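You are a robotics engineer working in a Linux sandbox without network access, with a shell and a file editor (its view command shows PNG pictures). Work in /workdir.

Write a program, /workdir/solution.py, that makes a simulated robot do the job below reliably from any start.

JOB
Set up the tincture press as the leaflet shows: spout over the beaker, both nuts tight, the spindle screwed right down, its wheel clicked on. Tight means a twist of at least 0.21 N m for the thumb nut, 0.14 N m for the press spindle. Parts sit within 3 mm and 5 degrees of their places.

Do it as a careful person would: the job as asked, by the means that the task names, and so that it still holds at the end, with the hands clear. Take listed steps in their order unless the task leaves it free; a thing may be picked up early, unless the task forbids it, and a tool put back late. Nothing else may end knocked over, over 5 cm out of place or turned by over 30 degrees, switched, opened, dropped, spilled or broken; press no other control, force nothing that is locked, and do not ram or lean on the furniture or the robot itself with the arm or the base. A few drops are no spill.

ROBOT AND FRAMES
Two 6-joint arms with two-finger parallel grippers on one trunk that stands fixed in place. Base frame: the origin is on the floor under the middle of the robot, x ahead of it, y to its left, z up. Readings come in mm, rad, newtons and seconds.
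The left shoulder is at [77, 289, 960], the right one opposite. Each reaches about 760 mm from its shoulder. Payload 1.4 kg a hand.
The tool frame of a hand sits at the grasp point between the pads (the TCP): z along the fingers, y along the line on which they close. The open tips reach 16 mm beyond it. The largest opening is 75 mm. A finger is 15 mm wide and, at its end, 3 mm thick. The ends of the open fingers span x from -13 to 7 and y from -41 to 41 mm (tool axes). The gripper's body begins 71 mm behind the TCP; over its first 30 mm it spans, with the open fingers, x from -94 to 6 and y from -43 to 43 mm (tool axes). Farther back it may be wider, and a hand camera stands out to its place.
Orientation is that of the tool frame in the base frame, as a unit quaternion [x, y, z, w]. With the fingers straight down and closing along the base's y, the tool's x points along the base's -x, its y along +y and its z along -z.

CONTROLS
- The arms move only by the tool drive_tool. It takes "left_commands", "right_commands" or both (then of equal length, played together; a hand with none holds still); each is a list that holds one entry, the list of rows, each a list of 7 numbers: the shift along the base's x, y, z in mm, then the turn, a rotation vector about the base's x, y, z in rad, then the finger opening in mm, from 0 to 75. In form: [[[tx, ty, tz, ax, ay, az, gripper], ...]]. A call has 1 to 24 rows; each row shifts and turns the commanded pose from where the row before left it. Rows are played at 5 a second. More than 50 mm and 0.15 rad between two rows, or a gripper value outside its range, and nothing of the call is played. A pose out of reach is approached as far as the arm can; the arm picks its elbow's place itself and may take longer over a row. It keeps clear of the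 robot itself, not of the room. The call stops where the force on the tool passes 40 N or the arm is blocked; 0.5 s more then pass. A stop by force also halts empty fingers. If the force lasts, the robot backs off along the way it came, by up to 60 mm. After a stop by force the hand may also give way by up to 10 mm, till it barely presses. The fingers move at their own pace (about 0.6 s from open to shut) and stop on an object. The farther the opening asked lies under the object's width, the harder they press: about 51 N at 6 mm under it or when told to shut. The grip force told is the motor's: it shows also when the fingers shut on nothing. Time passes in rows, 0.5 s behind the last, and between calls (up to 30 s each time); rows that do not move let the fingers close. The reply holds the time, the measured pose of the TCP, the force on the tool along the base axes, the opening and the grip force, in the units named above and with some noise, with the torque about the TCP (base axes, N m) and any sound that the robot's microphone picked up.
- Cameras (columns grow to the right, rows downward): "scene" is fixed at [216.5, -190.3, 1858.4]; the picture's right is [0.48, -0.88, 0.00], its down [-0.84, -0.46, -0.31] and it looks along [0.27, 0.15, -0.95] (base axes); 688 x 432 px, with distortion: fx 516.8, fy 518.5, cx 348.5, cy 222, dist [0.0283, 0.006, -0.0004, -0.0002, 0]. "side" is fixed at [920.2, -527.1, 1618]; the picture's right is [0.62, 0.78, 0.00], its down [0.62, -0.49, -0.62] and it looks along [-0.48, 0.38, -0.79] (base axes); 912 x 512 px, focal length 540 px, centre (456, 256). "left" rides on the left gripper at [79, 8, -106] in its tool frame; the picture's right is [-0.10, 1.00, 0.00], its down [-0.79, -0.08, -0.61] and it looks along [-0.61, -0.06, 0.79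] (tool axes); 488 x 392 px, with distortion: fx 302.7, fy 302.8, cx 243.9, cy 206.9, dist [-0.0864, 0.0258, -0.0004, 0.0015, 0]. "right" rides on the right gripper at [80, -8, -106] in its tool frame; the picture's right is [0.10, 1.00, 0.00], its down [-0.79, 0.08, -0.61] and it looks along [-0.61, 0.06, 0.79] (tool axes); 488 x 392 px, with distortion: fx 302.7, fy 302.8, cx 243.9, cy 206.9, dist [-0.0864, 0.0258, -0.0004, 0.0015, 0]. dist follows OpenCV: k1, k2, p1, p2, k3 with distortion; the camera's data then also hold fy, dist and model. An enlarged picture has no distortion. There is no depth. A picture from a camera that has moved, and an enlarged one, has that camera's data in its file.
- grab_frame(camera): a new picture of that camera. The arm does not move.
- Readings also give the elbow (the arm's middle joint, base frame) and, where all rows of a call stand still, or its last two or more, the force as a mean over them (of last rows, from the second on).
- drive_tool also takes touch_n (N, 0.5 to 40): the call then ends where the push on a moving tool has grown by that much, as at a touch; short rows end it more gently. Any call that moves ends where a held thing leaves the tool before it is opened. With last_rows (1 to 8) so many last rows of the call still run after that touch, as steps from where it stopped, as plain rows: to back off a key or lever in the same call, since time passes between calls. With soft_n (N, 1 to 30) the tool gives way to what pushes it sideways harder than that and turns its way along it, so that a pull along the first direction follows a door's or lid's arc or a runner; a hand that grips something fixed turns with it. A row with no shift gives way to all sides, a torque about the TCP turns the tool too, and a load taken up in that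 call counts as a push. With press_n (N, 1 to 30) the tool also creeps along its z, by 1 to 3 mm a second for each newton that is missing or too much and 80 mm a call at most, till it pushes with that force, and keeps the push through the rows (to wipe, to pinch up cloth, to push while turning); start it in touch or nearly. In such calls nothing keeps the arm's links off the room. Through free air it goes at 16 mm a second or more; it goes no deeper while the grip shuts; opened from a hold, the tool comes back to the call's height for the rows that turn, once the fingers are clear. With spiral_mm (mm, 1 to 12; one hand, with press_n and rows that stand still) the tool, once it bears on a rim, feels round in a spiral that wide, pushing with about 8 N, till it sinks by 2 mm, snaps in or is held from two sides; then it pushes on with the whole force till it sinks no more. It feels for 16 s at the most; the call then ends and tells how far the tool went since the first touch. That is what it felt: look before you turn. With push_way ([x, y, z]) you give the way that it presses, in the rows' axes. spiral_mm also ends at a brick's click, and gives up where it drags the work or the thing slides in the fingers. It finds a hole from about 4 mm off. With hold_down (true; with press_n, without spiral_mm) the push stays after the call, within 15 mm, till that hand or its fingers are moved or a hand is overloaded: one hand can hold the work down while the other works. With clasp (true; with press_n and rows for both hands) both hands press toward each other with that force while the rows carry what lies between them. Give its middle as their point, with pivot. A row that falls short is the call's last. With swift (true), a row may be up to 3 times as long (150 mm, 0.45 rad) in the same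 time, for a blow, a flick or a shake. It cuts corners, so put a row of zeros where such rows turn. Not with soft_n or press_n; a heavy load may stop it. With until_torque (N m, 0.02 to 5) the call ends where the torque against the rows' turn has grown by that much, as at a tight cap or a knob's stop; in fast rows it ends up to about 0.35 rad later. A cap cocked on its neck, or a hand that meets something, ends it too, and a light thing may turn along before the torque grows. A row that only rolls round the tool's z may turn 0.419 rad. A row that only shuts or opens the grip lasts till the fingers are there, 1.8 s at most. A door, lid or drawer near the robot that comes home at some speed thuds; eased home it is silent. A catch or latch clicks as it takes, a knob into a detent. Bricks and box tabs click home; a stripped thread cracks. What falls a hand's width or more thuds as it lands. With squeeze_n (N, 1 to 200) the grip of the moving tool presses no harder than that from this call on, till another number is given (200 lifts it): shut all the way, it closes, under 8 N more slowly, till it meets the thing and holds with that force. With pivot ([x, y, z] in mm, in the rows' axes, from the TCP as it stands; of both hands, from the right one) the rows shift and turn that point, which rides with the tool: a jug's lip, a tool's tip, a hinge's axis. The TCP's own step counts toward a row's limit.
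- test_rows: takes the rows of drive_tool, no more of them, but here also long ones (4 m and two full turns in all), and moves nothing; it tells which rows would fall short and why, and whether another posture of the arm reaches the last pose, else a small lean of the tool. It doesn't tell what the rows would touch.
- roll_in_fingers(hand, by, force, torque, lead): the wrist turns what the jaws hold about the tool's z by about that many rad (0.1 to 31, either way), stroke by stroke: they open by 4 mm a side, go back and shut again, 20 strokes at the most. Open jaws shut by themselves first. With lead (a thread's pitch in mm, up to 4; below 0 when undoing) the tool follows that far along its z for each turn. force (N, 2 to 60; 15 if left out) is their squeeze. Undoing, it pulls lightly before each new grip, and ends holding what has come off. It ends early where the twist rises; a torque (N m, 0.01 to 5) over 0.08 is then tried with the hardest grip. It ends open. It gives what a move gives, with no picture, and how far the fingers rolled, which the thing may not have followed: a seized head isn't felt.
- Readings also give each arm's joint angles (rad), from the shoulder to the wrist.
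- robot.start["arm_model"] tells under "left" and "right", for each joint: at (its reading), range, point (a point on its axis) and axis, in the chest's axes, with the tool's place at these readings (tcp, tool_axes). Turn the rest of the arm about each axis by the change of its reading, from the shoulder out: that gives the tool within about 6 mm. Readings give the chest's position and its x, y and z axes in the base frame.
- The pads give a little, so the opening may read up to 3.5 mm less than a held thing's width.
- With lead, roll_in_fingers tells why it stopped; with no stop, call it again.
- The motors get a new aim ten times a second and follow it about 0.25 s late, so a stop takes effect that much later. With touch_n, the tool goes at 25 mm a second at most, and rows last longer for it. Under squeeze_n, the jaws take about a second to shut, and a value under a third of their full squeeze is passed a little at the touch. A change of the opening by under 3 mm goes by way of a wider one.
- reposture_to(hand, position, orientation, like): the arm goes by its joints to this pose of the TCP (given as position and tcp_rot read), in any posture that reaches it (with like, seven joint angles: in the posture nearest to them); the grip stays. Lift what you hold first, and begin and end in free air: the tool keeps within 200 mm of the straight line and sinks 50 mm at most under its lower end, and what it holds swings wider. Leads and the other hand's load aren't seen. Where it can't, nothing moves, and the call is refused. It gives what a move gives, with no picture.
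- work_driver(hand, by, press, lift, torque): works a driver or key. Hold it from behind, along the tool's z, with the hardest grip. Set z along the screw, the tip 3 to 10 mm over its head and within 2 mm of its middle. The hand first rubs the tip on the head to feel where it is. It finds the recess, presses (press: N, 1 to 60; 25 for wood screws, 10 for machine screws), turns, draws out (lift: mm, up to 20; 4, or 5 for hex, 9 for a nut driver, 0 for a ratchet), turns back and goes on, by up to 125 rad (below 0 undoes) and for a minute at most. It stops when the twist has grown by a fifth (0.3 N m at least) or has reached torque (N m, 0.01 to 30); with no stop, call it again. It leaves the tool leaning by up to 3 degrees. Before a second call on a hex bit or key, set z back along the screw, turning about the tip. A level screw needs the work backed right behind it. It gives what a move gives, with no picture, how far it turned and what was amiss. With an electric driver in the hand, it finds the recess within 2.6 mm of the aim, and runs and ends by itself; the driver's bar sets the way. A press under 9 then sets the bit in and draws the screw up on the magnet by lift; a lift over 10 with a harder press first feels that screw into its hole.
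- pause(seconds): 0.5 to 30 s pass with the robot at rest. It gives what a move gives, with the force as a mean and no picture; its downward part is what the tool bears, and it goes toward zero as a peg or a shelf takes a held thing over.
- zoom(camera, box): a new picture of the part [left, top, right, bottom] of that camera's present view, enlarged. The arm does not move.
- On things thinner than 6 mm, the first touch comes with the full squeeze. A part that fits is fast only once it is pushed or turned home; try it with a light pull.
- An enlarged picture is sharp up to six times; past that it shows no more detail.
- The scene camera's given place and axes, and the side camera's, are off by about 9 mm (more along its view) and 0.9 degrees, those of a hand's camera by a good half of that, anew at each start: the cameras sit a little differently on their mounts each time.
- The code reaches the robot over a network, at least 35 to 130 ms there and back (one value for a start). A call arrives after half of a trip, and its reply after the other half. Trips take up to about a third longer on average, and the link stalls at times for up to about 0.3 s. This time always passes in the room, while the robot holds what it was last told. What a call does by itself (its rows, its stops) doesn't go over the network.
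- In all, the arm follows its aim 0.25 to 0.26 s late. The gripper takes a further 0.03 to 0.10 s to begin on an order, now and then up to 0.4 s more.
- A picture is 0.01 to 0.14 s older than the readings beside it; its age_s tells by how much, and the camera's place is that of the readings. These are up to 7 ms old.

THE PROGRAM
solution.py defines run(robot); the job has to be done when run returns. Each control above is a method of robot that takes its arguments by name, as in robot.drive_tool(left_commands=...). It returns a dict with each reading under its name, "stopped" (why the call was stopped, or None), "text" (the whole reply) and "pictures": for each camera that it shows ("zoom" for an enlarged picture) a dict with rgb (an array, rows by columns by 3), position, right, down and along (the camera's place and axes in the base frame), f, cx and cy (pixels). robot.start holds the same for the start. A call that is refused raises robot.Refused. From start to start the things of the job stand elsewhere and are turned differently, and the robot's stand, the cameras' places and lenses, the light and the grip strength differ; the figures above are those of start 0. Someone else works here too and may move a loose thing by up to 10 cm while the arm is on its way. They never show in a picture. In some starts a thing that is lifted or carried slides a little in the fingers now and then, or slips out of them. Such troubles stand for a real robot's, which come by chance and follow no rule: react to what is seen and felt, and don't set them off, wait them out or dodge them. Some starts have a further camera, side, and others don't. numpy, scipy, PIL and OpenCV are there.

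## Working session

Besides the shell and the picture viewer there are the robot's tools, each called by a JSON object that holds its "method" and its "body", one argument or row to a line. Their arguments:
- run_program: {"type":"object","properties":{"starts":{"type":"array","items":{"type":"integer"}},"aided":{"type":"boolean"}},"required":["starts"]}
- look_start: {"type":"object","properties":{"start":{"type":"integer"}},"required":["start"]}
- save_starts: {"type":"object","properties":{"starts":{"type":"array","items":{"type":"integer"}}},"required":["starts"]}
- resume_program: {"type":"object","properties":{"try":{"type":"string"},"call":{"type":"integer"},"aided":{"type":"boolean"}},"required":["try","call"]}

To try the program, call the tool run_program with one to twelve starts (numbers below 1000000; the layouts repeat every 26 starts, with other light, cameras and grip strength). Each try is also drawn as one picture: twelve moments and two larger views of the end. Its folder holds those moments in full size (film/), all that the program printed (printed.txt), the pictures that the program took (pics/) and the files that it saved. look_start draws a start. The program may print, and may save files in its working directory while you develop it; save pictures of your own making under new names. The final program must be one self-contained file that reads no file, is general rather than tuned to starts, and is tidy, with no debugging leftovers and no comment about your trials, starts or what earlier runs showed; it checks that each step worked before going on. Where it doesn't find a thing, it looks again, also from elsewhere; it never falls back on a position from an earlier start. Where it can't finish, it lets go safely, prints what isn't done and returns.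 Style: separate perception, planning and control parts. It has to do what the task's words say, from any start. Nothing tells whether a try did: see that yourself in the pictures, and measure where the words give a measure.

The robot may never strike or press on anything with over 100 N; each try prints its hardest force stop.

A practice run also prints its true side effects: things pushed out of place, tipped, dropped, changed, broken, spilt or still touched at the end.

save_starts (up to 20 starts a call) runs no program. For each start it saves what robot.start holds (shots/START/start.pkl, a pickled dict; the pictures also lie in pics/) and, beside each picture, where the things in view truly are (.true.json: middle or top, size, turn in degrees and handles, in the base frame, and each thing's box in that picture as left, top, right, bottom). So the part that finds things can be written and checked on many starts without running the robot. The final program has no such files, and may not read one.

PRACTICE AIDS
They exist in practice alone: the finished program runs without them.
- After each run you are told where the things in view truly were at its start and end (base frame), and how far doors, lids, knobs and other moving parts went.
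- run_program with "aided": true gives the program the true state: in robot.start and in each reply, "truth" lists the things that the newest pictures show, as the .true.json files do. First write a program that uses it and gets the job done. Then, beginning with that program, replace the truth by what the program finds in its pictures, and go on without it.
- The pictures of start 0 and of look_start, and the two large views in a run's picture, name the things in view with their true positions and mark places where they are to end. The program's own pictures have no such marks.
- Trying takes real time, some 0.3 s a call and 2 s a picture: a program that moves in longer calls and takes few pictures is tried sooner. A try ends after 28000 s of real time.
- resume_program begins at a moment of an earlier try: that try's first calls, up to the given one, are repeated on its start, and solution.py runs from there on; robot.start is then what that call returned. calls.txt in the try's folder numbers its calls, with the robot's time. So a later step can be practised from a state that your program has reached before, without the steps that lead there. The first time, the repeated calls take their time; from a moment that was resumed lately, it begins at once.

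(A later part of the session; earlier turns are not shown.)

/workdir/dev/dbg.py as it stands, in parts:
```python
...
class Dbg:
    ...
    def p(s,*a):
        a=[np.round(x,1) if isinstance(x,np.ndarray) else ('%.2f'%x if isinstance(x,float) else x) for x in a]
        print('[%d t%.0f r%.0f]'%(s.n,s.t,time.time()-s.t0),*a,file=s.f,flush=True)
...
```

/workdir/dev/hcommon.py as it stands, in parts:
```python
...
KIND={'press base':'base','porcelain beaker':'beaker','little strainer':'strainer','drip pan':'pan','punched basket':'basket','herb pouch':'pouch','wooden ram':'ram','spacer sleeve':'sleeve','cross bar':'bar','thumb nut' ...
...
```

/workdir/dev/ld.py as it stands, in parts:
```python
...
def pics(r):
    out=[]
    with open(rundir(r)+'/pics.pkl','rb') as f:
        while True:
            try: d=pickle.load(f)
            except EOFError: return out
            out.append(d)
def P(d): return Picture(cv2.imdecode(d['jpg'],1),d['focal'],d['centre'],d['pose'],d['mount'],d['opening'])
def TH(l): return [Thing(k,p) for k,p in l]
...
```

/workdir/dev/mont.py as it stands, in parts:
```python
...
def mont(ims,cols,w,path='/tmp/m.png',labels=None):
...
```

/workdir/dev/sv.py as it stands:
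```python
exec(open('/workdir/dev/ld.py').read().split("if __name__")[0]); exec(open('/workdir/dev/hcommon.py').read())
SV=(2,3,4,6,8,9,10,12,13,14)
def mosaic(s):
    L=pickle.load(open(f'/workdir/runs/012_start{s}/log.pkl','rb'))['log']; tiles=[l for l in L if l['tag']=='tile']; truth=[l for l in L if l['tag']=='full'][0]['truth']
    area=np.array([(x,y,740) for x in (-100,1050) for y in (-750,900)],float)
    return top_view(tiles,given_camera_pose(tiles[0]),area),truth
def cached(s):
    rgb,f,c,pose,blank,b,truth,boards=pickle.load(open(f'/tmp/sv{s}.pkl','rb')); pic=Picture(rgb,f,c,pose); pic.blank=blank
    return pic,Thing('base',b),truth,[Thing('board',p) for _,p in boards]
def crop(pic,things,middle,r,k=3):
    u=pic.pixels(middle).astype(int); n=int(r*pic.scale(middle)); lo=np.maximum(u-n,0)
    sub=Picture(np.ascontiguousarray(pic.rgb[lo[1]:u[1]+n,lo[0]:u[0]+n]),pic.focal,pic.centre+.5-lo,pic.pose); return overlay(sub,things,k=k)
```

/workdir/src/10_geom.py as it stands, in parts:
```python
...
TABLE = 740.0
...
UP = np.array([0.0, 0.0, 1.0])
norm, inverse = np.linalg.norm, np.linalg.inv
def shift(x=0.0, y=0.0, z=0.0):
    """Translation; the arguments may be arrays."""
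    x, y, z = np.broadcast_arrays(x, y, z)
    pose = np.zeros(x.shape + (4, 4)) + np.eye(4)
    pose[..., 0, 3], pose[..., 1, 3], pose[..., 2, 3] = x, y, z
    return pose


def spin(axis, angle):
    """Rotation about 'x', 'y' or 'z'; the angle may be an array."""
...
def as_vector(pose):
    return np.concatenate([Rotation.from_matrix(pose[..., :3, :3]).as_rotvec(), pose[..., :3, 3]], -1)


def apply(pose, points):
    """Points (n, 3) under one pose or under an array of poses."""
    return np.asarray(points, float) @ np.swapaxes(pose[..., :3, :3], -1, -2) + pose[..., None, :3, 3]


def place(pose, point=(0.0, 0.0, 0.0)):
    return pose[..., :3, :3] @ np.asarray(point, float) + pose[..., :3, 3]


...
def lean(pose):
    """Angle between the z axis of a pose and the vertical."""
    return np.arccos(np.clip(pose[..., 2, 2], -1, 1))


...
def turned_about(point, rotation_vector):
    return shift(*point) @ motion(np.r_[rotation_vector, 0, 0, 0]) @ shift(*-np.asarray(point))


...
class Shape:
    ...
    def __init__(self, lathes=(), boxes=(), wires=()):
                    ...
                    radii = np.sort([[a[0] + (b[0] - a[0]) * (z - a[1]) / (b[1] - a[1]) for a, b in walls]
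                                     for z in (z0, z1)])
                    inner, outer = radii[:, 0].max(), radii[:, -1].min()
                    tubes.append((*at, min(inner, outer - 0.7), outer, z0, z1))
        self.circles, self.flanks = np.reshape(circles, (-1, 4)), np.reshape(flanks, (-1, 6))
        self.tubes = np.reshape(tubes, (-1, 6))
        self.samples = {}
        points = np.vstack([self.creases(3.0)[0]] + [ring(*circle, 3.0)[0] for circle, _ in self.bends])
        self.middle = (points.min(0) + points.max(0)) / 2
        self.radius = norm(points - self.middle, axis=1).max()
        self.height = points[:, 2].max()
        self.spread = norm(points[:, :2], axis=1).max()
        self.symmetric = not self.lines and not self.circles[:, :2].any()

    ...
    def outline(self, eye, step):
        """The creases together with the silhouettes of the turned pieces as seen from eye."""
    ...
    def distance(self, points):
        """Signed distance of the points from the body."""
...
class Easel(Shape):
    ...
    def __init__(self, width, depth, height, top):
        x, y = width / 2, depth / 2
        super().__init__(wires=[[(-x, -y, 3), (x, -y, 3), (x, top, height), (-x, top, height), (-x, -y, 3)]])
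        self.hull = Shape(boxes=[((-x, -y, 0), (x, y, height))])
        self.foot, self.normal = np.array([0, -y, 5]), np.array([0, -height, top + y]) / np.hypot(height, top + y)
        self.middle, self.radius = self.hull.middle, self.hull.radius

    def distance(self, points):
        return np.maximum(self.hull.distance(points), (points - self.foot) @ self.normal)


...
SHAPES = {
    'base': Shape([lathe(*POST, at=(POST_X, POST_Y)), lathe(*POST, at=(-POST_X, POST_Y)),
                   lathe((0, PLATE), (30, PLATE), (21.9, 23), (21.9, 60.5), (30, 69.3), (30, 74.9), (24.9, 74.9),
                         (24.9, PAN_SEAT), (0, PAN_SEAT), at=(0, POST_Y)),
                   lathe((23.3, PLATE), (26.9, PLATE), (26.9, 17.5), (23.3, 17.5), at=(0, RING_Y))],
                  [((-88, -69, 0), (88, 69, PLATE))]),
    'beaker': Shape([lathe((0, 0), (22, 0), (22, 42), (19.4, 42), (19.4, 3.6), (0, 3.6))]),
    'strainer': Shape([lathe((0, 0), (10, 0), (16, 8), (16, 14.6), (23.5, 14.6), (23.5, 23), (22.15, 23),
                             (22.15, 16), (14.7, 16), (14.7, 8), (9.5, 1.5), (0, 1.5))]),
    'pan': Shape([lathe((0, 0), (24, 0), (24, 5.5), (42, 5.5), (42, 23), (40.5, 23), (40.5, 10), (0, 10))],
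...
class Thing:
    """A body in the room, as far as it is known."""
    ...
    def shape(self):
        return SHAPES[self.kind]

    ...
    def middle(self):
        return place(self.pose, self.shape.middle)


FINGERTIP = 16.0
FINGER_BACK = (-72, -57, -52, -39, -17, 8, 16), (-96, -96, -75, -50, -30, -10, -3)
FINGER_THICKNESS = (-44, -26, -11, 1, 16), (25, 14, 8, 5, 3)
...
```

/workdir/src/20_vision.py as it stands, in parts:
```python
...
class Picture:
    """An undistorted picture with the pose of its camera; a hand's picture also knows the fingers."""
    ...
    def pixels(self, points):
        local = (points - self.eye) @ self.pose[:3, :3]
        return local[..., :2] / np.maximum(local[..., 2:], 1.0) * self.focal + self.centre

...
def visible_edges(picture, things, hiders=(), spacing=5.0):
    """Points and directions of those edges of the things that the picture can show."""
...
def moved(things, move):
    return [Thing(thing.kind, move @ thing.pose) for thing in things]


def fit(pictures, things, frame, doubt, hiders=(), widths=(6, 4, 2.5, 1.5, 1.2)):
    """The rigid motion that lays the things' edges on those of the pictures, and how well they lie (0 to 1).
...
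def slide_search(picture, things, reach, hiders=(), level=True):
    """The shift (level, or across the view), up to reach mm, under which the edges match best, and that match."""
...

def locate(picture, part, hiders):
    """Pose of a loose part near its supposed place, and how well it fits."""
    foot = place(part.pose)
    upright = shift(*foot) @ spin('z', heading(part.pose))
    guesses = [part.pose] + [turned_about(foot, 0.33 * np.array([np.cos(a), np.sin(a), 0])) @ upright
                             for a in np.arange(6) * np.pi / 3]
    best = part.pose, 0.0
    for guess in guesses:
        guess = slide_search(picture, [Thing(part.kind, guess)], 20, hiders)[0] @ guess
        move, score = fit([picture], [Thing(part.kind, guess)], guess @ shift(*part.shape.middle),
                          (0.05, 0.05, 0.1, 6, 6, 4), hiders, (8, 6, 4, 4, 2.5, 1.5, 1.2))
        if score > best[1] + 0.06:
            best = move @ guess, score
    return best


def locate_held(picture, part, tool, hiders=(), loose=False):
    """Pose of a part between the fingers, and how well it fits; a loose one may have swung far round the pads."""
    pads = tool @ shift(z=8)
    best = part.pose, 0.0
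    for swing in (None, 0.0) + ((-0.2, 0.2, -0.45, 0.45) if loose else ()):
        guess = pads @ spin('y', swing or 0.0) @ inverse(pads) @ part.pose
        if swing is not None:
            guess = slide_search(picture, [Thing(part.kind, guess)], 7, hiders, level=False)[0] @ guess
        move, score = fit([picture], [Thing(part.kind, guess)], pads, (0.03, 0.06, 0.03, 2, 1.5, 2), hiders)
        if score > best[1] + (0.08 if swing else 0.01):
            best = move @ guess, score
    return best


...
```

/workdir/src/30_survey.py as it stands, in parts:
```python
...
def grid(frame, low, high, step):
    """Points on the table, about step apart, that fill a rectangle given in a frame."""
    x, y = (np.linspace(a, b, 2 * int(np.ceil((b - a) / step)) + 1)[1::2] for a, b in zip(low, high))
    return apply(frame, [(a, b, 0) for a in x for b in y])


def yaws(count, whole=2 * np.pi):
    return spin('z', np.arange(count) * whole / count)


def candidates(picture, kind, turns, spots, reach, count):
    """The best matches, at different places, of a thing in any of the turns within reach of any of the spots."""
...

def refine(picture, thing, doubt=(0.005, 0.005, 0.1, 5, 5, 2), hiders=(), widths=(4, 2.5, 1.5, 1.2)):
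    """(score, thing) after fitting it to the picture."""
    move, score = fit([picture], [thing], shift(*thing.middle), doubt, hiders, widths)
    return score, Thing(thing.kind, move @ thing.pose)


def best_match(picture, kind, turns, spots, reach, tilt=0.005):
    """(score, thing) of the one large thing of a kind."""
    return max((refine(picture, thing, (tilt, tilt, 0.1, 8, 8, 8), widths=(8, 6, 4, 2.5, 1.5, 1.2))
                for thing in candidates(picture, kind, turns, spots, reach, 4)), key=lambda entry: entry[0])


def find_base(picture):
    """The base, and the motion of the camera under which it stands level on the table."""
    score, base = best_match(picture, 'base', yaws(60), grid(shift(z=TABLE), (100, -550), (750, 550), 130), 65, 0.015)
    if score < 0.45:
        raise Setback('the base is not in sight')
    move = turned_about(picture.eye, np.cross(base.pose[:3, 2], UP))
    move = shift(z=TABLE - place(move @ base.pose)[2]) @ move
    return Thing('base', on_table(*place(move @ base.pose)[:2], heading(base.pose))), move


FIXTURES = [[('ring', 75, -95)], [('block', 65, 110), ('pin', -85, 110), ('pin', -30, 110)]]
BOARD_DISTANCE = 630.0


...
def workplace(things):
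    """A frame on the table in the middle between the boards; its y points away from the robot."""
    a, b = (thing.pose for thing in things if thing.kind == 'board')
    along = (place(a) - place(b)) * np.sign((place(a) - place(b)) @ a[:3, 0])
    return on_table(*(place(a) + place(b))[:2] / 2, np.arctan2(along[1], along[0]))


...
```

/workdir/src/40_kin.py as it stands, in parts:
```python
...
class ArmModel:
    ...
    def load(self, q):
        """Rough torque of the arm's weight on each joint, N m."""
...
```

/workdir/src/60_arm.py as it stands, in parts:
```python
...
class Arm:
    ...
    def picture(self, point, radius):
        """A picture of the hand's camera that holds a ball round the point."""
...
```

View /tmp/m.png

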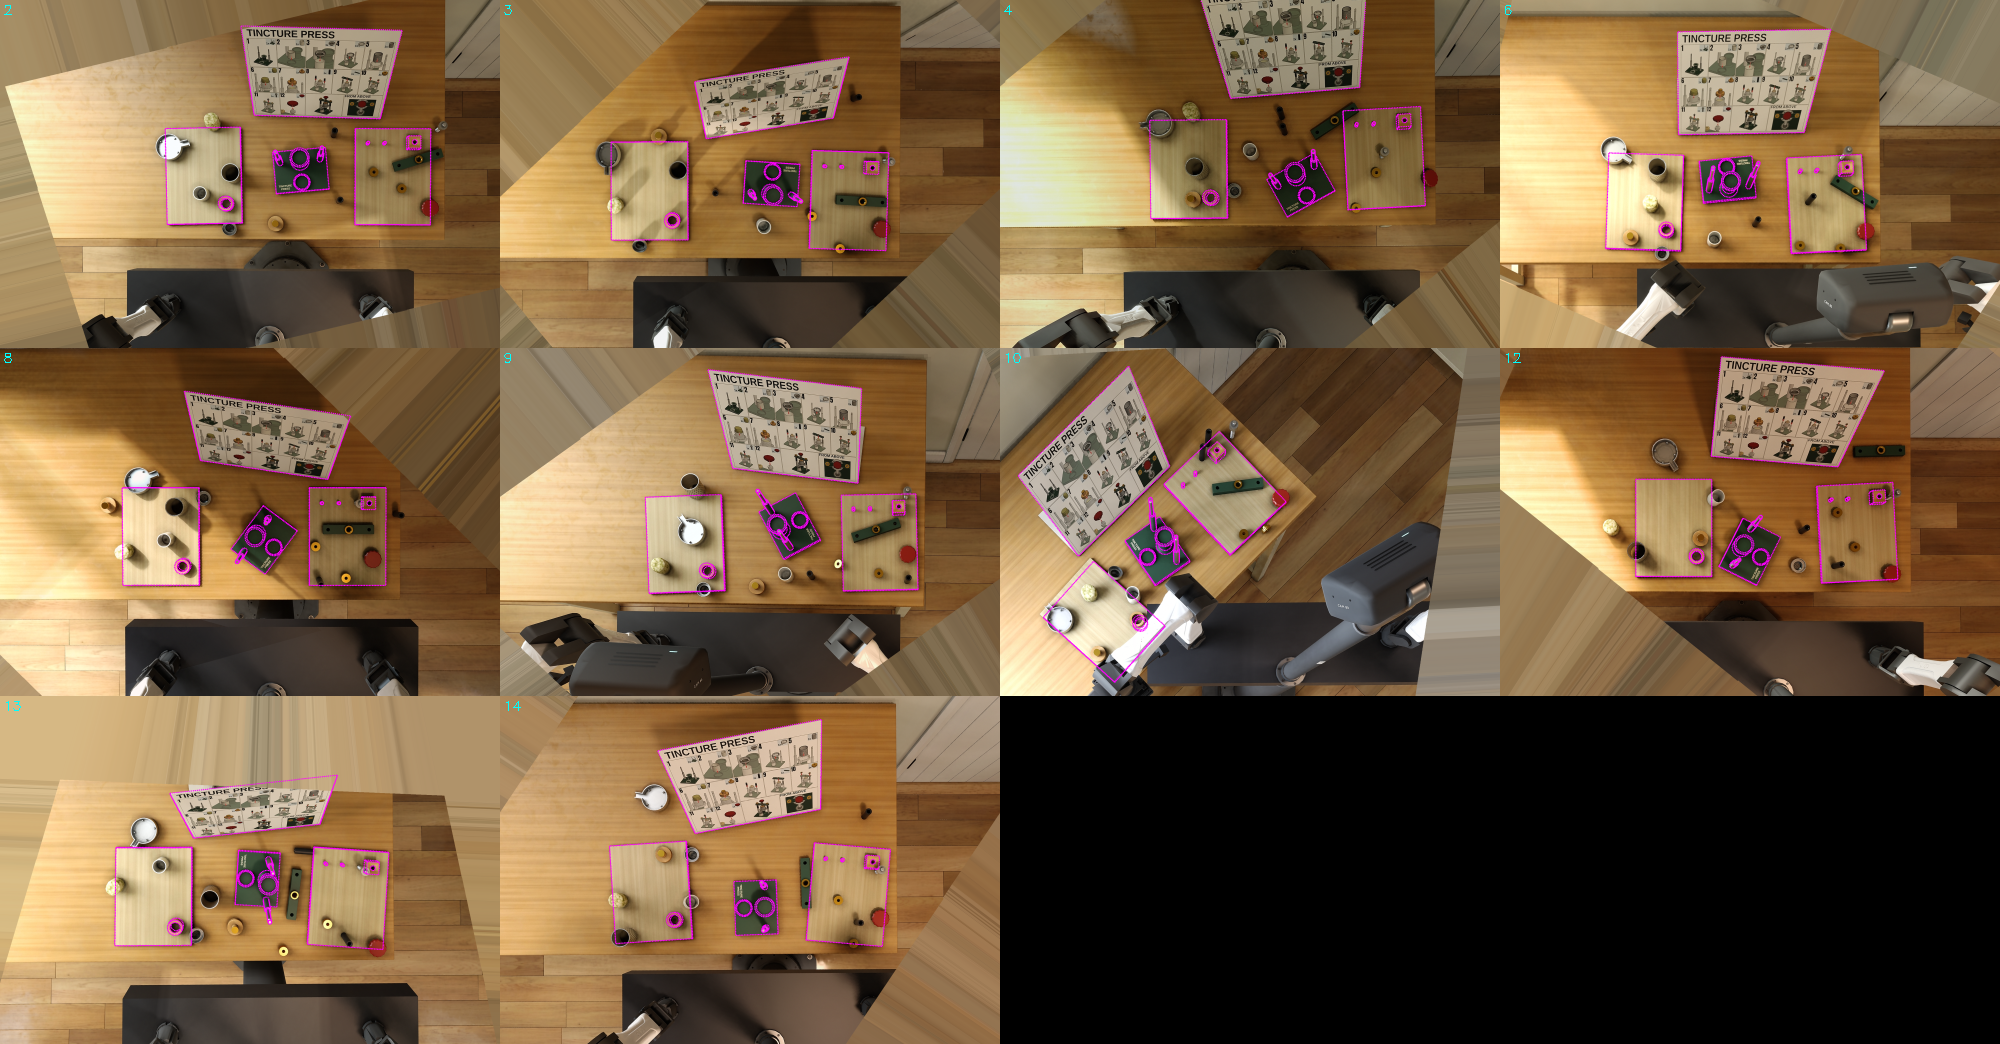

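```bash
cd /workdir; python3 - <<'E'
s=open('/workdir/src/10_geom.py').read()
s=s.replace("""        self.middle = (points.min(0) + points.max(0)) / 2
""","""        self.skin = points
        self.middle = (points.min(0) + points.max(0)) / 2
""")
s=s.replace("""        self.middle, self.radius = self.hull.middle, self.hull.radius
""","""        self.middle, self.radius = self.hull.middle, self.hull.radius

    def hides(self, points, eye, skin=0.15):
        return np.zeros(len(points), bool)
""") if 0 else s
s=s.replace("""FINGERTIP = 16.0
""",'''# The leans, in degrees, in which a part can rest on a level face.
RESTS = {'beaker': (0, 90, 180), 'strainer': (0, 47, 180), 'pan': (0, 180), 'basket': (0, 90), 'pouch': (0, 90),
         'ram': (0, 124.5, 180), 'sleeve': (0, 90), 'bar': (0,), 'nut': (0, 90, 180), 'spindle': (0, 81),
         'wheel': (0, 38.5, 90, 180)}


def levelled(part):
    """The part's pose, tipped about its middle into the nearest of its rests."""
    tip = min((np.radians(RESTS[part.kind]) - lean(part.pose)), key=abs)
    axis = np.cross(UP, part.pose[:3, 2]) + 1e-12
    return turned_about(part.middle, tip * axis / norm(axis)) @ part.pose


def ground(points, things):
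    """Height of the table, a board or the base's plate under each point."""
    height = np.full(points.shape[:-1], TABLE)
    for thing in things:
        if thing.kind in ('board', 'base'):
            corner = thing.shape.boxes[0, 1]
            inside = (corner[:2] - abs(apply(inverse(thing.pose), points)[..., :2])).min(-1)
            height = np.maximum(height, TABLE + corner[2] * np.clip(inside / 2 + 0.5, 0, 1))
    return height


def rest(part, things, tipping=True):
    """The pose in which the part comes to rest where it is; over an edge it tips as long as that lowers it."""
    pose = levelled(part)
    points = apply(pose, part.shape.skin) - part.middle
    if not tipping:
        return shift(z=ground(part.middle[None], things)[0] - part.middle[2] - points[:, 2].min()) @ pose
    points = points[points[:, 2] < points[:, 2].min() + 20]
    ways, tips = np.arange(24) * np.pi / 12, np.radians(np.arange(0, 36, 2))
    turns = spin('z', ways)[:, None] @ spin('y', tips) @ spin('z', -ways)[:, None]
    tipped = apply(turns, points) + part.middle
    rises = (ground(tipped, things) - tipped[..., 2]).max(-1)
    falling = np.cumprod(rises < np.minimum.accumulate(rises, 1) + 0.6, 1) > 0
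    best = np.unravel_index(np.where(falling, rises + 2 * tips, np.inf).argmin(), rises.shape)
    return shift(*part.middle + rises[best] * UP) @ turns[best] @ shift(*-part.middle) @ pose


FINGERTIP = 16.0
''',1)
open('/workdir/src/10_geom.py','w').write(s)

s=open('/workdir/src/20_vision.py').read()
a=s.index("def locate(picture"); b=s.index("def locate_held")
s=s[:a]+'''def refine(picture, thing, doubt=(0.005, 0.005, 0.1, 5, 5, 2), hiders=(), widths=(4, 2.5, 1.5, 1.2)):
    """(score, thing) after fitting it to the picture."""
    move, score = fit([picture], [thing], shift(*thing.middle), doubt, hiders, widths)
    return score, Thing(thing.kind, move @ thing.pose)


def locate(picture, part, things, reach):
    """(score, thing) of a loose part within reach of its supposed place among the things."""
    hiders = [thing for thing in things if thing.kind != 'board' and norm(thing.middle - part.middle) < 250]
    part = moved([part], slide_search(picture, [part], reach, hiders)[0])[0]
    guesses = [(0.0, rest(part, things, False))]
    for x, y in ((0, 0), (5, 0), (-5, 0), (0, 5), (0, -5)):
        pose = rest(moved([part], shift(x, y))[0], things)
        if all(norm(as_vector(inverse(other) @ pose) / [0.08, 0.08, 0.08, 99, 99, 3]) > 1 for _, other in guesses):
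            guesses.append((0.0, pose))
    found = []
    for _, pose in guesses:
        pose = slide_search(picture, [Thing(part.kind, pose)], 8, hiders)[0] @ pose
        score, thing = refine(picture, Thing(part.kind, pose), (0.04, 0.04, 0.1, 4, 4, 2), hiders, (6, 4, 2.5, 1.5, 1.2))
        oddness = norm(as_vector(inverse(thing.pose) @ rest(thing, things)) / [0.3, 0.3, 99, 99, 99, 8])
        found.append((score - 0.05 * min(oddness, 1), thing))
    return max(found, key=lambda entry: entry[0])


'''.replace("(0.0, rest(part, things, False))","rest(part, things, False)").replace("for _, other in guesses","for other in guesses").replace("(0.0, pose)","pose").replace("for _, pose in guesses","for pose in guesses")+s[b:]
open('/workdir/src/20_vision.py','w').write(s)

s=open('/workdir/src/30_survey.py').read()
a=s.index("def refine("); b=s.index("def best_match")
s=s[:a]+s[b:]
s+='''

def without(picture, things):
    """The picture with the edges of known things, and all of the leaflet's sheet, left blank."""
    blank = picture.blank.astype(np.uint8)
    for thing in things:
        if thing.kind == 'leaflet':
            sheet = picture.pixels(apply(thing.pose, thing.shape.skin)).astype(np.int32)
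            cv2.fillConvexPoly(blank, cv2.convexHull(sheet), 1)
    for x, y in np.round(picture.pixels(visible_edges(picture, things, spacing=2.0)[0])).astype(int):
        cv2.circle(blank, (int(x), int(y)), 3, 1, -1)
    copy = Picture(picture.rgb, picture.focal, picture.centre + 0.5, picture.pose, picture.mount, picture.opening)
    copy.blank = blank > 0
    return copy


def part_candidates(picture, kind, leans, things, frame, low, high):
    """(score, thing) for the likeliest places of a part in a rectangle."""
    found = []
    for angle in np.radians(leans):
        round_in_plan = SHAPES[kind].symmetric and abs(np.sin(angle)) < 0.1
        turns = yaws(1 if round_in_plan else 48 if kind == 'bar' else 24, np.pi if kind == 'bar' else 2 * np.pi)
        turns = turns @ spin('y', angle) @ shift(*-SHAPES[kind].middle)
        turns = shift(z=4 - apply(turns[0], SHAPES[kind].skin)[:, 2].min()) @ turns
        step = 90 if round_in_plan else 180
        for thing in candidates(picture, kind, turns, grid(frame, low, high, step), step / 2 + 3, 10):
            if all(other.shape.distance(apply(inverse(other.pose), [thing.middle]))[0] > 0 for other in things
                   if other.kind != 'board'):
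                found.append(thing)
    return found
'''
open('/workdir/src/30_survey.py','w').write(s)
E
cat >> dev/sv.py <<'E'
def fixed(s): return TH(pickle.load(open(f'/tmp/fx{s}.pkl','rb')))
def pmap(f,l):
    import multiprocessing as mp
    cv2.setNumThreads(1)
    with mp.Pool(2) as p: return p.map(f,l,1)
E
cat > /tmp/t.py <<'E'
exec(open('/workdir/dev/sv.py').read())
def one(s):
    pic,base,truth,_=cached(s); th=fixed(s)+[base]; F=workplace(th); t=time.time(); bare=without(pic,th); out={}
    off=place(base.pose)-[t for t in truth if t['name']=='press base'][0]['centre']; off[2]=0; txt=f'== {s}\n'
    for kind in RESTS:
        c=part_candidates(bare,kind,[0],th,F,(-560,-240),(560,400)); r=sorted([locate(pic,x,th,4) for x in c],key=lambda e:-e[0]); out[kind]=[(a,b.pose) for a,b in r]
        def nm(x):
            t=min(truth,key=lambda t:norm((x.middle-off-t['centre'])[:2])); d=norm((x.middle-off-t['centre'])[:2])
            return (KIND[t['name']][:4] if KIND[t['name']]!=kind else '*%d/%d'%(np.degrees(lean(x.pose)),t['tilt'])) if d<15 else '-'
        txt+=' '+kind[:4]+':'+' '.join('%.2f%s'%(a,nm(b)) for a,b in r[:3])+' |'
    pickle.dump(out,open(f'/tmp/pc{s}.pkl','wb')); print(txt,'%.0f'%(time.time()-t),flush=True)
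pmap(one,SV)
E
export OMP_NUM_THREADS=1 OPENBLAS_NUM_THREADS=1; python3 /tmp/t.py
```

```text
== 2
 beak:0.84*0/0 0.50stra 0.37- | stra:0.54*1/22 0.48beak 0.34pouc | pan:0.57*0/0 0.50- 0.50- | bask:0.83*0/0 0.35ram 0.29whee | pouc:0.69*18/18 0.64beak 0.61- | ram:0.80*1/0 0.38pouc 0.38stra | slee:0.74*0/0 0.64*0/0 0.44stra | bar:0.73*0/0 0.45- 0.42- | nut:0.76*0/0 0.74*0/0 0.54stra | spin:0.64*0/0 0.47stra 0.46nut | whee:0.60bask 0.47ram 0.45*0/0 | 39
== 3
 beak:0.89*0/0 0.37stra 0.37pouc | stra:0.47beak 0.46*1/25 0.34pouc | pan:0.58*18/18 0.49- 0.47- | bask:0.73*0/0 0.51- 0.33ram | pouc:0.64beak 0.62*0/0 0.54ram | ram:0.67*10/12 0.48bask 0.40beak | slee:0.70*0/0 0.68*0/0 0.42- | bar:0.77*0/0 0.45*4/0 0.44- | nut:0.73*0/0 0.72*0/0 0.47stra | spin:0.58*0/0 0.41stra 0.40nut | whee:0.65bask 0.62- 0.52ram | 41
== 4
 beak:0.87*0/0 0.53stra 0.36pouc | stra:0.68*0/0 0.48beak 0.36pouc | pan:0.56*2/0 0.53*2/0 0.53- | bask:0.64*0/0 0.30stra 0.28- | pouc:0.68beak 0.57*11/14 0.57stra | ram:0.67*0/0 0.47stra 0.36beak | slee:0.78*0/0 0.76*0/0 0.38spin | bar:0.81*4/4 0.48- 0.44- | nut:0.78*0/0 0.75*0/0 0.61stra | spin:0.58*0/0 0.52nut 0.48stra | whee:0.58- 0.42*28/24 0.41pouc | 31
== 6
 beak:0.87*0/0 0.63stra 0.34- | stra:0.68*1/0 0.50beak 0.33pouc | pan:0.63*0/0 0.52- 0.50- | bask:0.62*0/0 0.35- 0.30- | pouc:0.67stra 0.63beak 0.56*0/0 | ram:0.67*1/0 0.49stra 0.35beak | slee:0.81*0/0 0.76*0/0 0.44- | bar:0.82*1/0 0.41- 0.38- | nut:0.72*0/0 0.69*0/0 0.67stra | spin:0.55*1/0 0.49stra 0.37beak | whee:0.62bask 0.49*1/0 0.46ram | 30
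== 8
 beak:0.83*0/0 0.72stra 0.35pouc | stra:0.66*1/0 0.45beak 0.34pouc | pan:0.52*14/11 0.45- 0.45- | bask:0.71*0/0 0.38stra 0.30whee | pouc:0.66*0/0 0.61stra 0.60beak | ram:0.66*1/0 0.50stra 0.33bar | slee:0.84*0/0 0.73*0/0 0.52- | bar:0.77*4/0 0.41- 0.39- | nut:0.73*1/0 0.72*0/0 0.62stra | spin:0.62*0/0 0.51nut 0.44stra | whee:0.59bask 0.53*1/0 0.44ram | 38
== 9
 beak:0.83*1/0 0.45pouc 0.43stra | stra:0.72*0/0 0.50beak 0.32pouc | pan:0.63*0/0 0.52*0/0 0.51- | bask:0.81*10/11 0.33- 0.29ram | pouc:0.74*1/0 0.65beak 0.55stra | ram:0.75*1/0 0.36- 0.35stra | slee:0.89*0/0 0.77*0/0 0.45- | bar:0.86*0/0 0.57- 0.57- | nut:0.71*0/0 0.65stra 0.52*10/30 | spin:0.61*0/0 0.45nut 0.35bar | whee:0.59- 0.53*0/0 0.49ram | 42
== 10
 beak:0.84*0/0 0.41pouc 0.33stra | stra:0.44- 0.43*0/25 0.43beak | pan:0.68*1/0 0.56- 0.53- | bask:0.37- 0.31- 0.27- | pouc:0.62*0/0 0.55beak 0.53- | ram:0.66*0/0 0.49- 0.39beak | slee:0.74*0/0 0.54- 0.53- | bar:0.83*1/0 0.46- 0.42- | nut:0.76*0/0 0.48stra 0.44- | spin:0.61*1/0 0.39- 0.36beak | whee:0.55- 0.50*1/0 0.44ram | 46
== 12
 beak:0.83*16/18 0.53stra 0.46pouc | stra:0.72*0/0 0.40beak 0.40beak | pan:0.55*0/0 0.45- 0.45- | bask:0.65*0/0 0.41- 0.34ram | pouc:0.71*0/0 0.61beak 0.55- | ram:0.72*0/0 0.43stra 0.42pouc | slee:0.82*0/0 0.74*0/0 0.37ram | bar:0.79*1/0 0.79*1/0 0.43- | nut:0.73*0/0 0.71*0/0 0.65stra | spin:0.55*0/0 0.40stra 0.35- | whee:0.67bask 0.52ram 0.46- | 46
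== 13
 beak:0.87*0/0 0.43stra 0.38pouc | stra:0.52*0/22 0.49beak 0.36pouc | pan:0.64*1/1 0.52- 0.51- | bask:0.86*0/0 0.31- 0.30- | pouc:0.63*0/0 0.63beak 0.48stra | ram:0.82*0/0 0.34stra 0.34bask | slee:0.83*0/0 0.41- 0.37beak | bar:0.75*0/0 0.34- 0.34- | nut:0.73*0/0 0.71*0/0 0.50stra | spin:0.64*0/0 0.36- 0.35- | whee:0.66bask 0.54ram 0.49*1/0 | 46
== 14
 beak:0.82*14/23 0.51stra 0.47pouc | stra:0.67*0/0 0.47beak 0.39pouc | pan:0.57*0/0 0.48*0/0 0.46- | bask:0.71*0/0 0.33beak 0.32- | pouc:0.61*0/0 0.59stra 0.54beak | ram:0.72*0/0 0.45beak 0.44stra | slee:0.78*0/0 0.74*0/0 0.64bar | bar:0.75*12/12 0.41- 0.41- | nut:0.77*0/0 0.69*0/0 0.62stra | spin:0.57*0/0 0.55nut 0.44stra | whee:0.60- 0.53*1/0 0.46ram | 48
```

```bash
cd /workdir; cat > /tmp/t.py <<'E'
exec(open('/workdir/dev/sv.py').read())
L=pickle.load(open('/workdir/runs/010_start0/log.pkl','rb')); L=L['log'] if isinstance(L,dict) else L
print([(i,l['tag'],round(l['f'])) for i,l in enumerate(L)])
E
python3 /tmp/t.py; cat > /tmp/t.py <<'E'
exec(open('/workdir/dev/sv.py').read())
ims=[]
for kind in ('wheel','strainer','pan','spindle'):
  for s in (2,3,4,8,10,13):
    pic,base,truth,_=cached(s); off=place(base.pose)-[t for t in truth if t['name']=='press base'][0]['centre']; off[2]=0
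    t=[t for t in truth if KIND[t['name']]==kind][0]; c=pickle.load(open(f'/tmp/pc{s}.pkl','rb'))[kind]
    x=min((Thing(kind,p) for _,p in c),key=lambda x:norm(x.middle-off-t['centre']))
    ims.append(crop(pic,[x],t['centre']+off,62 if kind=='pan' else 38,4))
mont(ims,6,330)
E
python3 /tmp/t.py
```

```text
[(0, 'grip1', 1363), (1, 'grip1', 1363), (2, 'grip0', 1336), (3, 'grip0', 1336), (4, 'press base', 1766), (5, 'press base', 1619), (6, 'porcelain beaker', 3242), (7, 'porcelain beaker', 3123), (8, 'little strainer', 3242), (9, 'little strainer', 3106), (10, 'drip pan', 3217), (11, 'drip pan', 2811), (12, 'punched basket', 3242), (13, 'punched basket', 3093), (14, 'herb pouch', 3242), (15, 'herb pouch', 3100), (16, 'wooden ram', 3242), (17, 'wooden ram', 3102), (18, 'spacer sleeve', 3242), (19, 'spacer sleeve', 3097), (20, 'spacer sleeve', 3217), (21, 'spacer sleeve', 3122), (22, 'cross bar', 1760), (23, 'cross bar', 1830), (24, 'thumb nut', 3217), (25, 'thumb nut', 3097), (26, 'thumb nut', 3242), (27, 'thumb nut', 3126), (28, 'press spindle', 3242), (29, 'press spindle', 3111), (30, 'hand wheel', 3242), (31, 'hand wheel', 3104), (32, 'press base', 437), (33, 'press base', 442), (34, 'porcelain beaker', 1232), (35, 'porcelain beaker', 1106), (36, 'little strainer', 1191), (37, 'little strainer', 1083), (38, 'drip pan', 717), (39, 'drip pan', 683), (40, 'punched basket', 1017), (41, 'punched basket', 1025), (42, 'herb pouch', 1145), (43, 'herb pouch', 1088), (44, 'wooden ram', 1184), (45, 'wooden ram', 1129), (46, 'spacer sleeve', 1087), (47, 'spacer sleeve', 1012), (48, 'spacer sleeve', 976), (49, 'cross bar', 524), (50, 'thumb nut', 1364), (51, 'thumb nut', 1446), (52, 'press spindle', 977), (53, 'press spindle', 954), (54, 'hand wheel', 1069), (55, 'hand wheel', 983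)]
```

View /tmp/m.png

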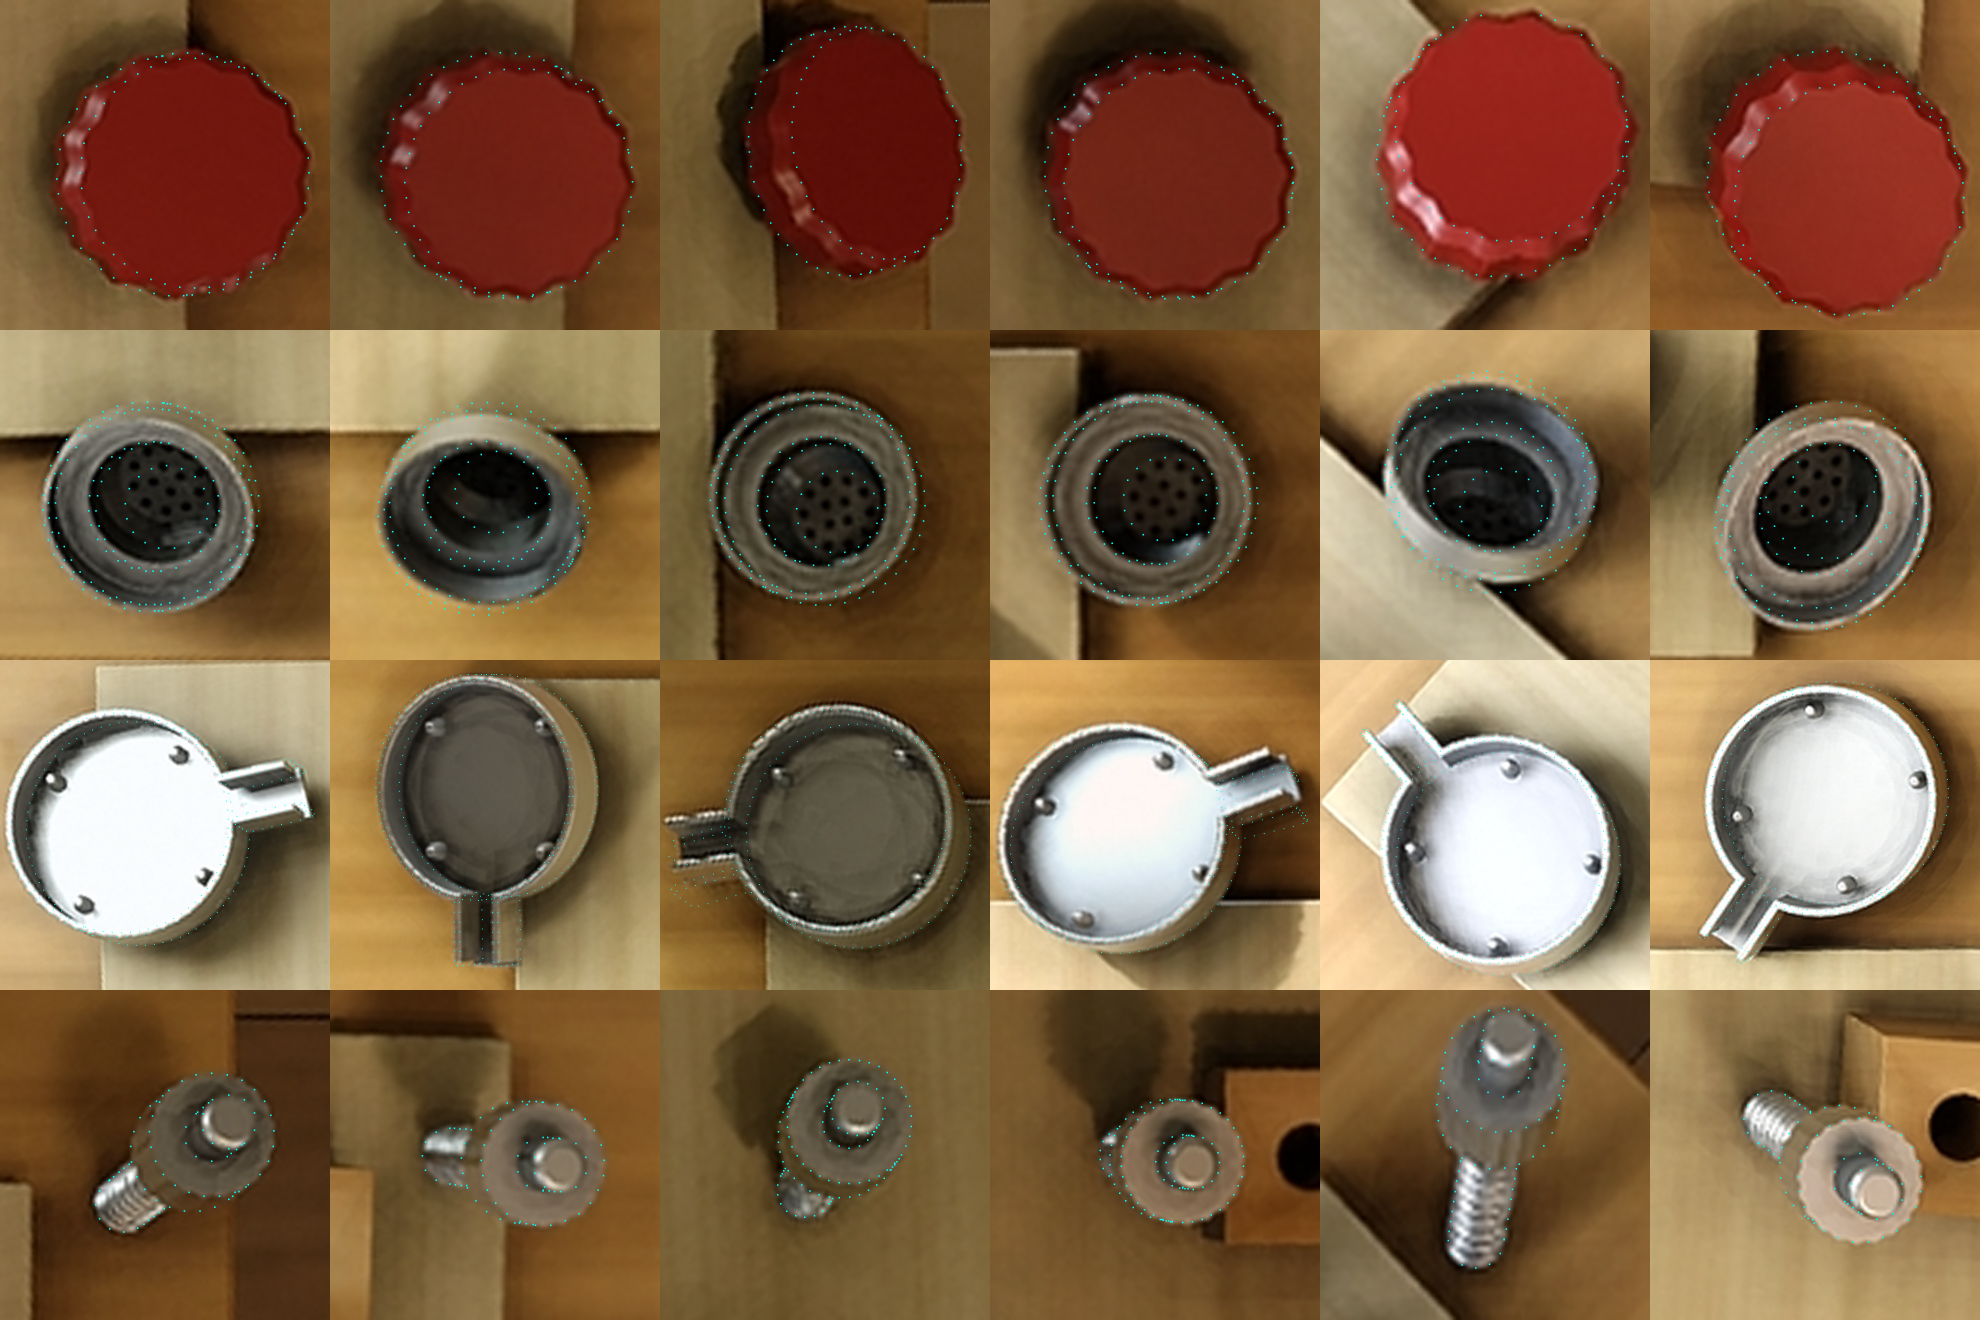

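```bash
cd /workdir; cat > /tmp/t.py <<'E'
exec(open('/workdir/dev/sv.py').read())
L=pickle.load(open('/workdir/runs/010_start0/log.pkl','rb')); L=L['log'] if isinstance(L,dict) else L
M=pics('023_start1'); print([(i,m['tag']) for i,m in enumerate(M)][-4:])
mont([L[i]['rgb'] for i in (37,39,51,53,55,54)]+[P(M[i]).rgb for i in (25,26)],4,488)
E
python3 /tmp/t.py
```

```text
[(23, 'set beaker'), (24, 'strainer'), (25, 'load'), (26, 'load')]
```

View /tmp/m.png

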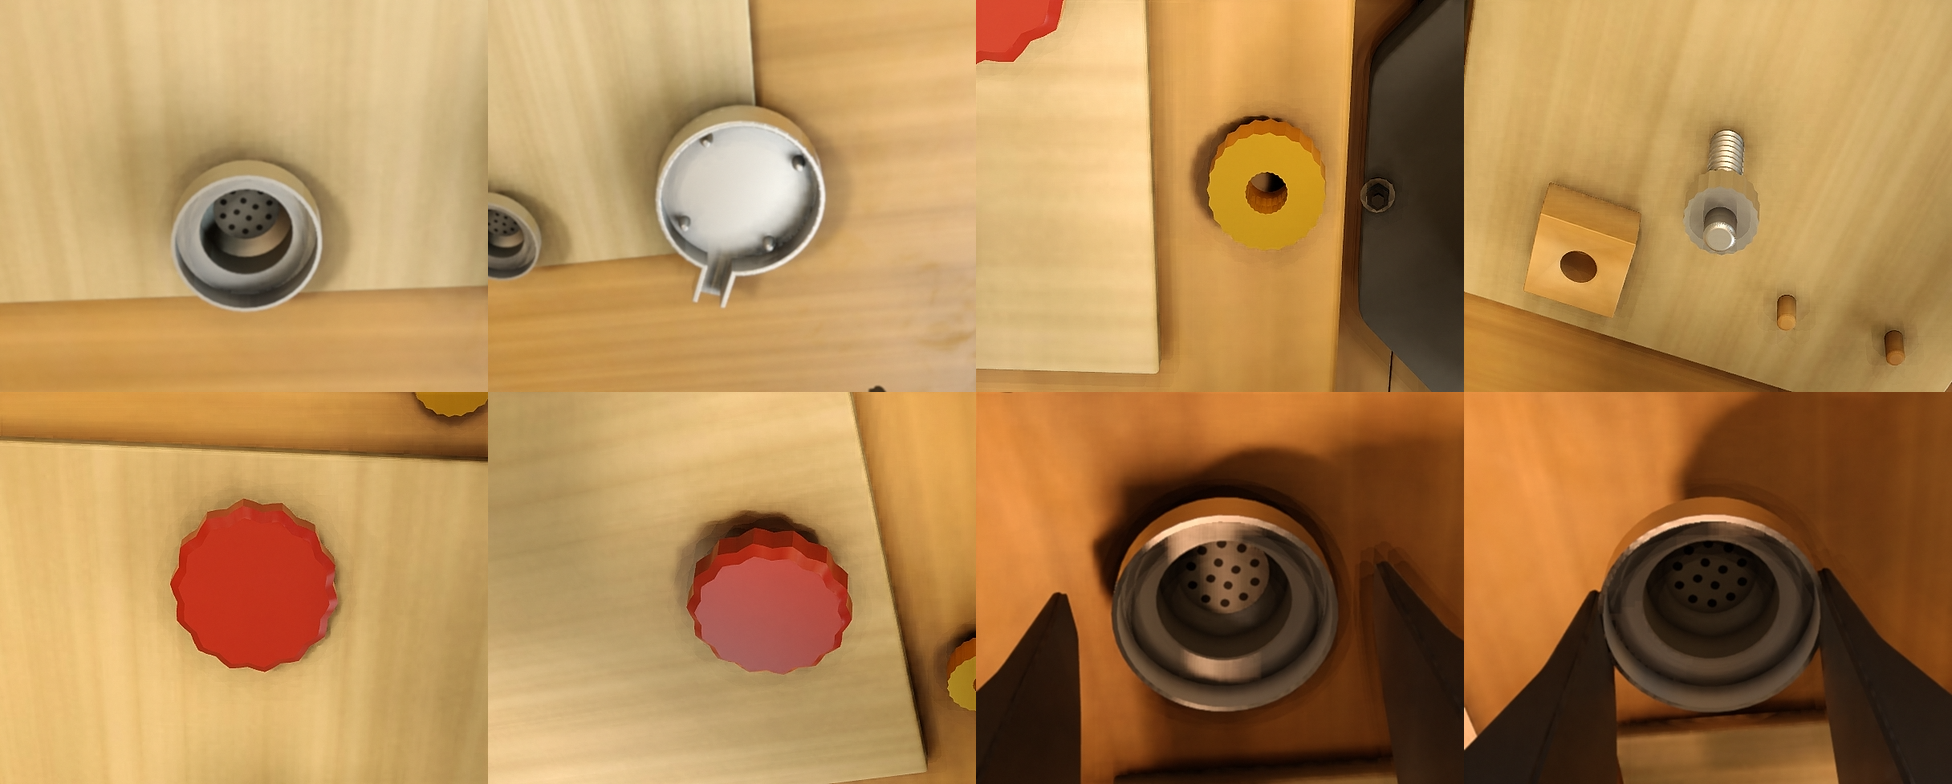

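```bash
cd /workdir; sed -i "s/lathe((0, 0), (10, 0), (16, 8), (16, 14.6)/lathe((0, 0), (13, 0), (16, 6), (16, 14.6)/; s/(22.15, 16), (14.7, 16), (14.7, 8), (9.5, 1.5), (0, 1.5))/(22.15, 16), (14.7, 16), (14.7, 7), (9.5, 1.5), (0, 1.5))/" src/10_geom.py
cat >> src/30_survey.py <<'E'


def colour(picture, thing):
    """Logarithms of red over green, of blue over green and of the brightness within a thing's outline."""
    corners = cv2.convexHull(picture.pixels(apply(thing.pose, thing.shape.skin)).astype(np.float32))[:, 0]
    where = corners.mean(0) + np.linspace(0.1, 0.9, 12)[:, None, None] * (corners - corners.mean(0))
    where = where.astype(np.float32)
    red, green, blue = np.log(cv2.remap(picture.rgb, where[..., 0], where[..., 1], cv2.INTER_LINEAR) + 12.0).T
    return np.array([np.median(red - green), np.median(blue - green), np.median(green)])
E
cat > /tmp/t.py <<'E'
exec(open('/workdir/dev/sv.py').read())
R={}
for s in SV:
    pic,base,truth,_=cached(s); off=place(base.pose)-[t for t in truth if t['name']=='press base'][0]['centre']; off[2]=0; th=fixed(s)
    ref=np.mean([colour(pic,b) for b in th[:2]],0); C=pickle.load(open(f'/tmp/pc{s}.pkl','rb')); R.setdefault('ref',[]).append(ref)
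    for t in truth:
        kind=KIND[t['name']]
        if kind not in C: continue
        x=min((Thing(kind,p) for _,p in C[kind]),key=lambda x:norm(x.middle-off-t['centre']))
        if norm(x.middle-off-t['centre'])<20: R.setdefault(kind,[]).append(colour(pic,x)-ref)
for k,v in R.items(): v=np.array(v); print(k,len(v),v.mean(0),v.std(0),v.min(0),v.max(0))
E
python3 /tmp/t.py
```

```text
ref 10 [ 0.14 -0.34  5.07] [0.04 0.08 0.18] [ 0.06 -0.49  4.66] [ 0.22 -0.19  5.3 ]
beaker 10 [-0.06  0.16 -0.57] [0.03 0.05 0.14] [-0.11  0.09 -0.8 ] [-0.02  0.26 -0.3 ]
strainer 10 [-0.07  0.21 -1.1 ] [0.04 0.05 0.28] [-0.11  0.14 -1.43] [ 0.    0.29 -0.6 ]
pan 10 [-0.12  0.28  0.17] [0.04 0.05 0.33] [-0.2   0.19 -0.42] [-0.04  0.35  0.52]
basket 9 [ 0.04  0.05 -1.48] [0.05 0.09 0.46] [-0.07 -0.05 -2.28] [ 0.11  0.24 -0.88]
pouch 10 [-0.09 -0.    0.27] [0.03 0.09 0.17] [-0.14 -0.11  0.08] [-0.06  0.14  0.57]
ram 10 [ 0.15 -0.29 -0.27] [0.03 0.02 0.08] [ 0.11 -0.32 -0.39] [ 0.21 -0.24 -0.14]
sleeve 18 [ 0.08  0.12 -1.54] [0.07 0.1  0.16] [-0.   -0.09 -1.81] [ 0.23  0.31 -1.2 ]
bar 10 [-0.33  0.   -0.93] [0.09 0.03 0.15] [-0.46 -0.04 -1.24] [-0.16  0.08 -0.65]
nut 20 [ 0.19 -0.78 -0.33] [0.13 0.29 0.43] [-0.12 -1.05 -0.94] [0.32 0.01 0.46]
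spindle 10 [-0.03  0.17 -0.38] [0.03 0.04 0.21] [-0.09  0.12 -0.63] [ 0.01  0.28 -0.11]
wheel 10 [ 1.03  0.03 -1.31] [0.15 0.06 0.16] [ 0.76 -0.02 -1.47] [ 1.18  0.18 -1.02]
```

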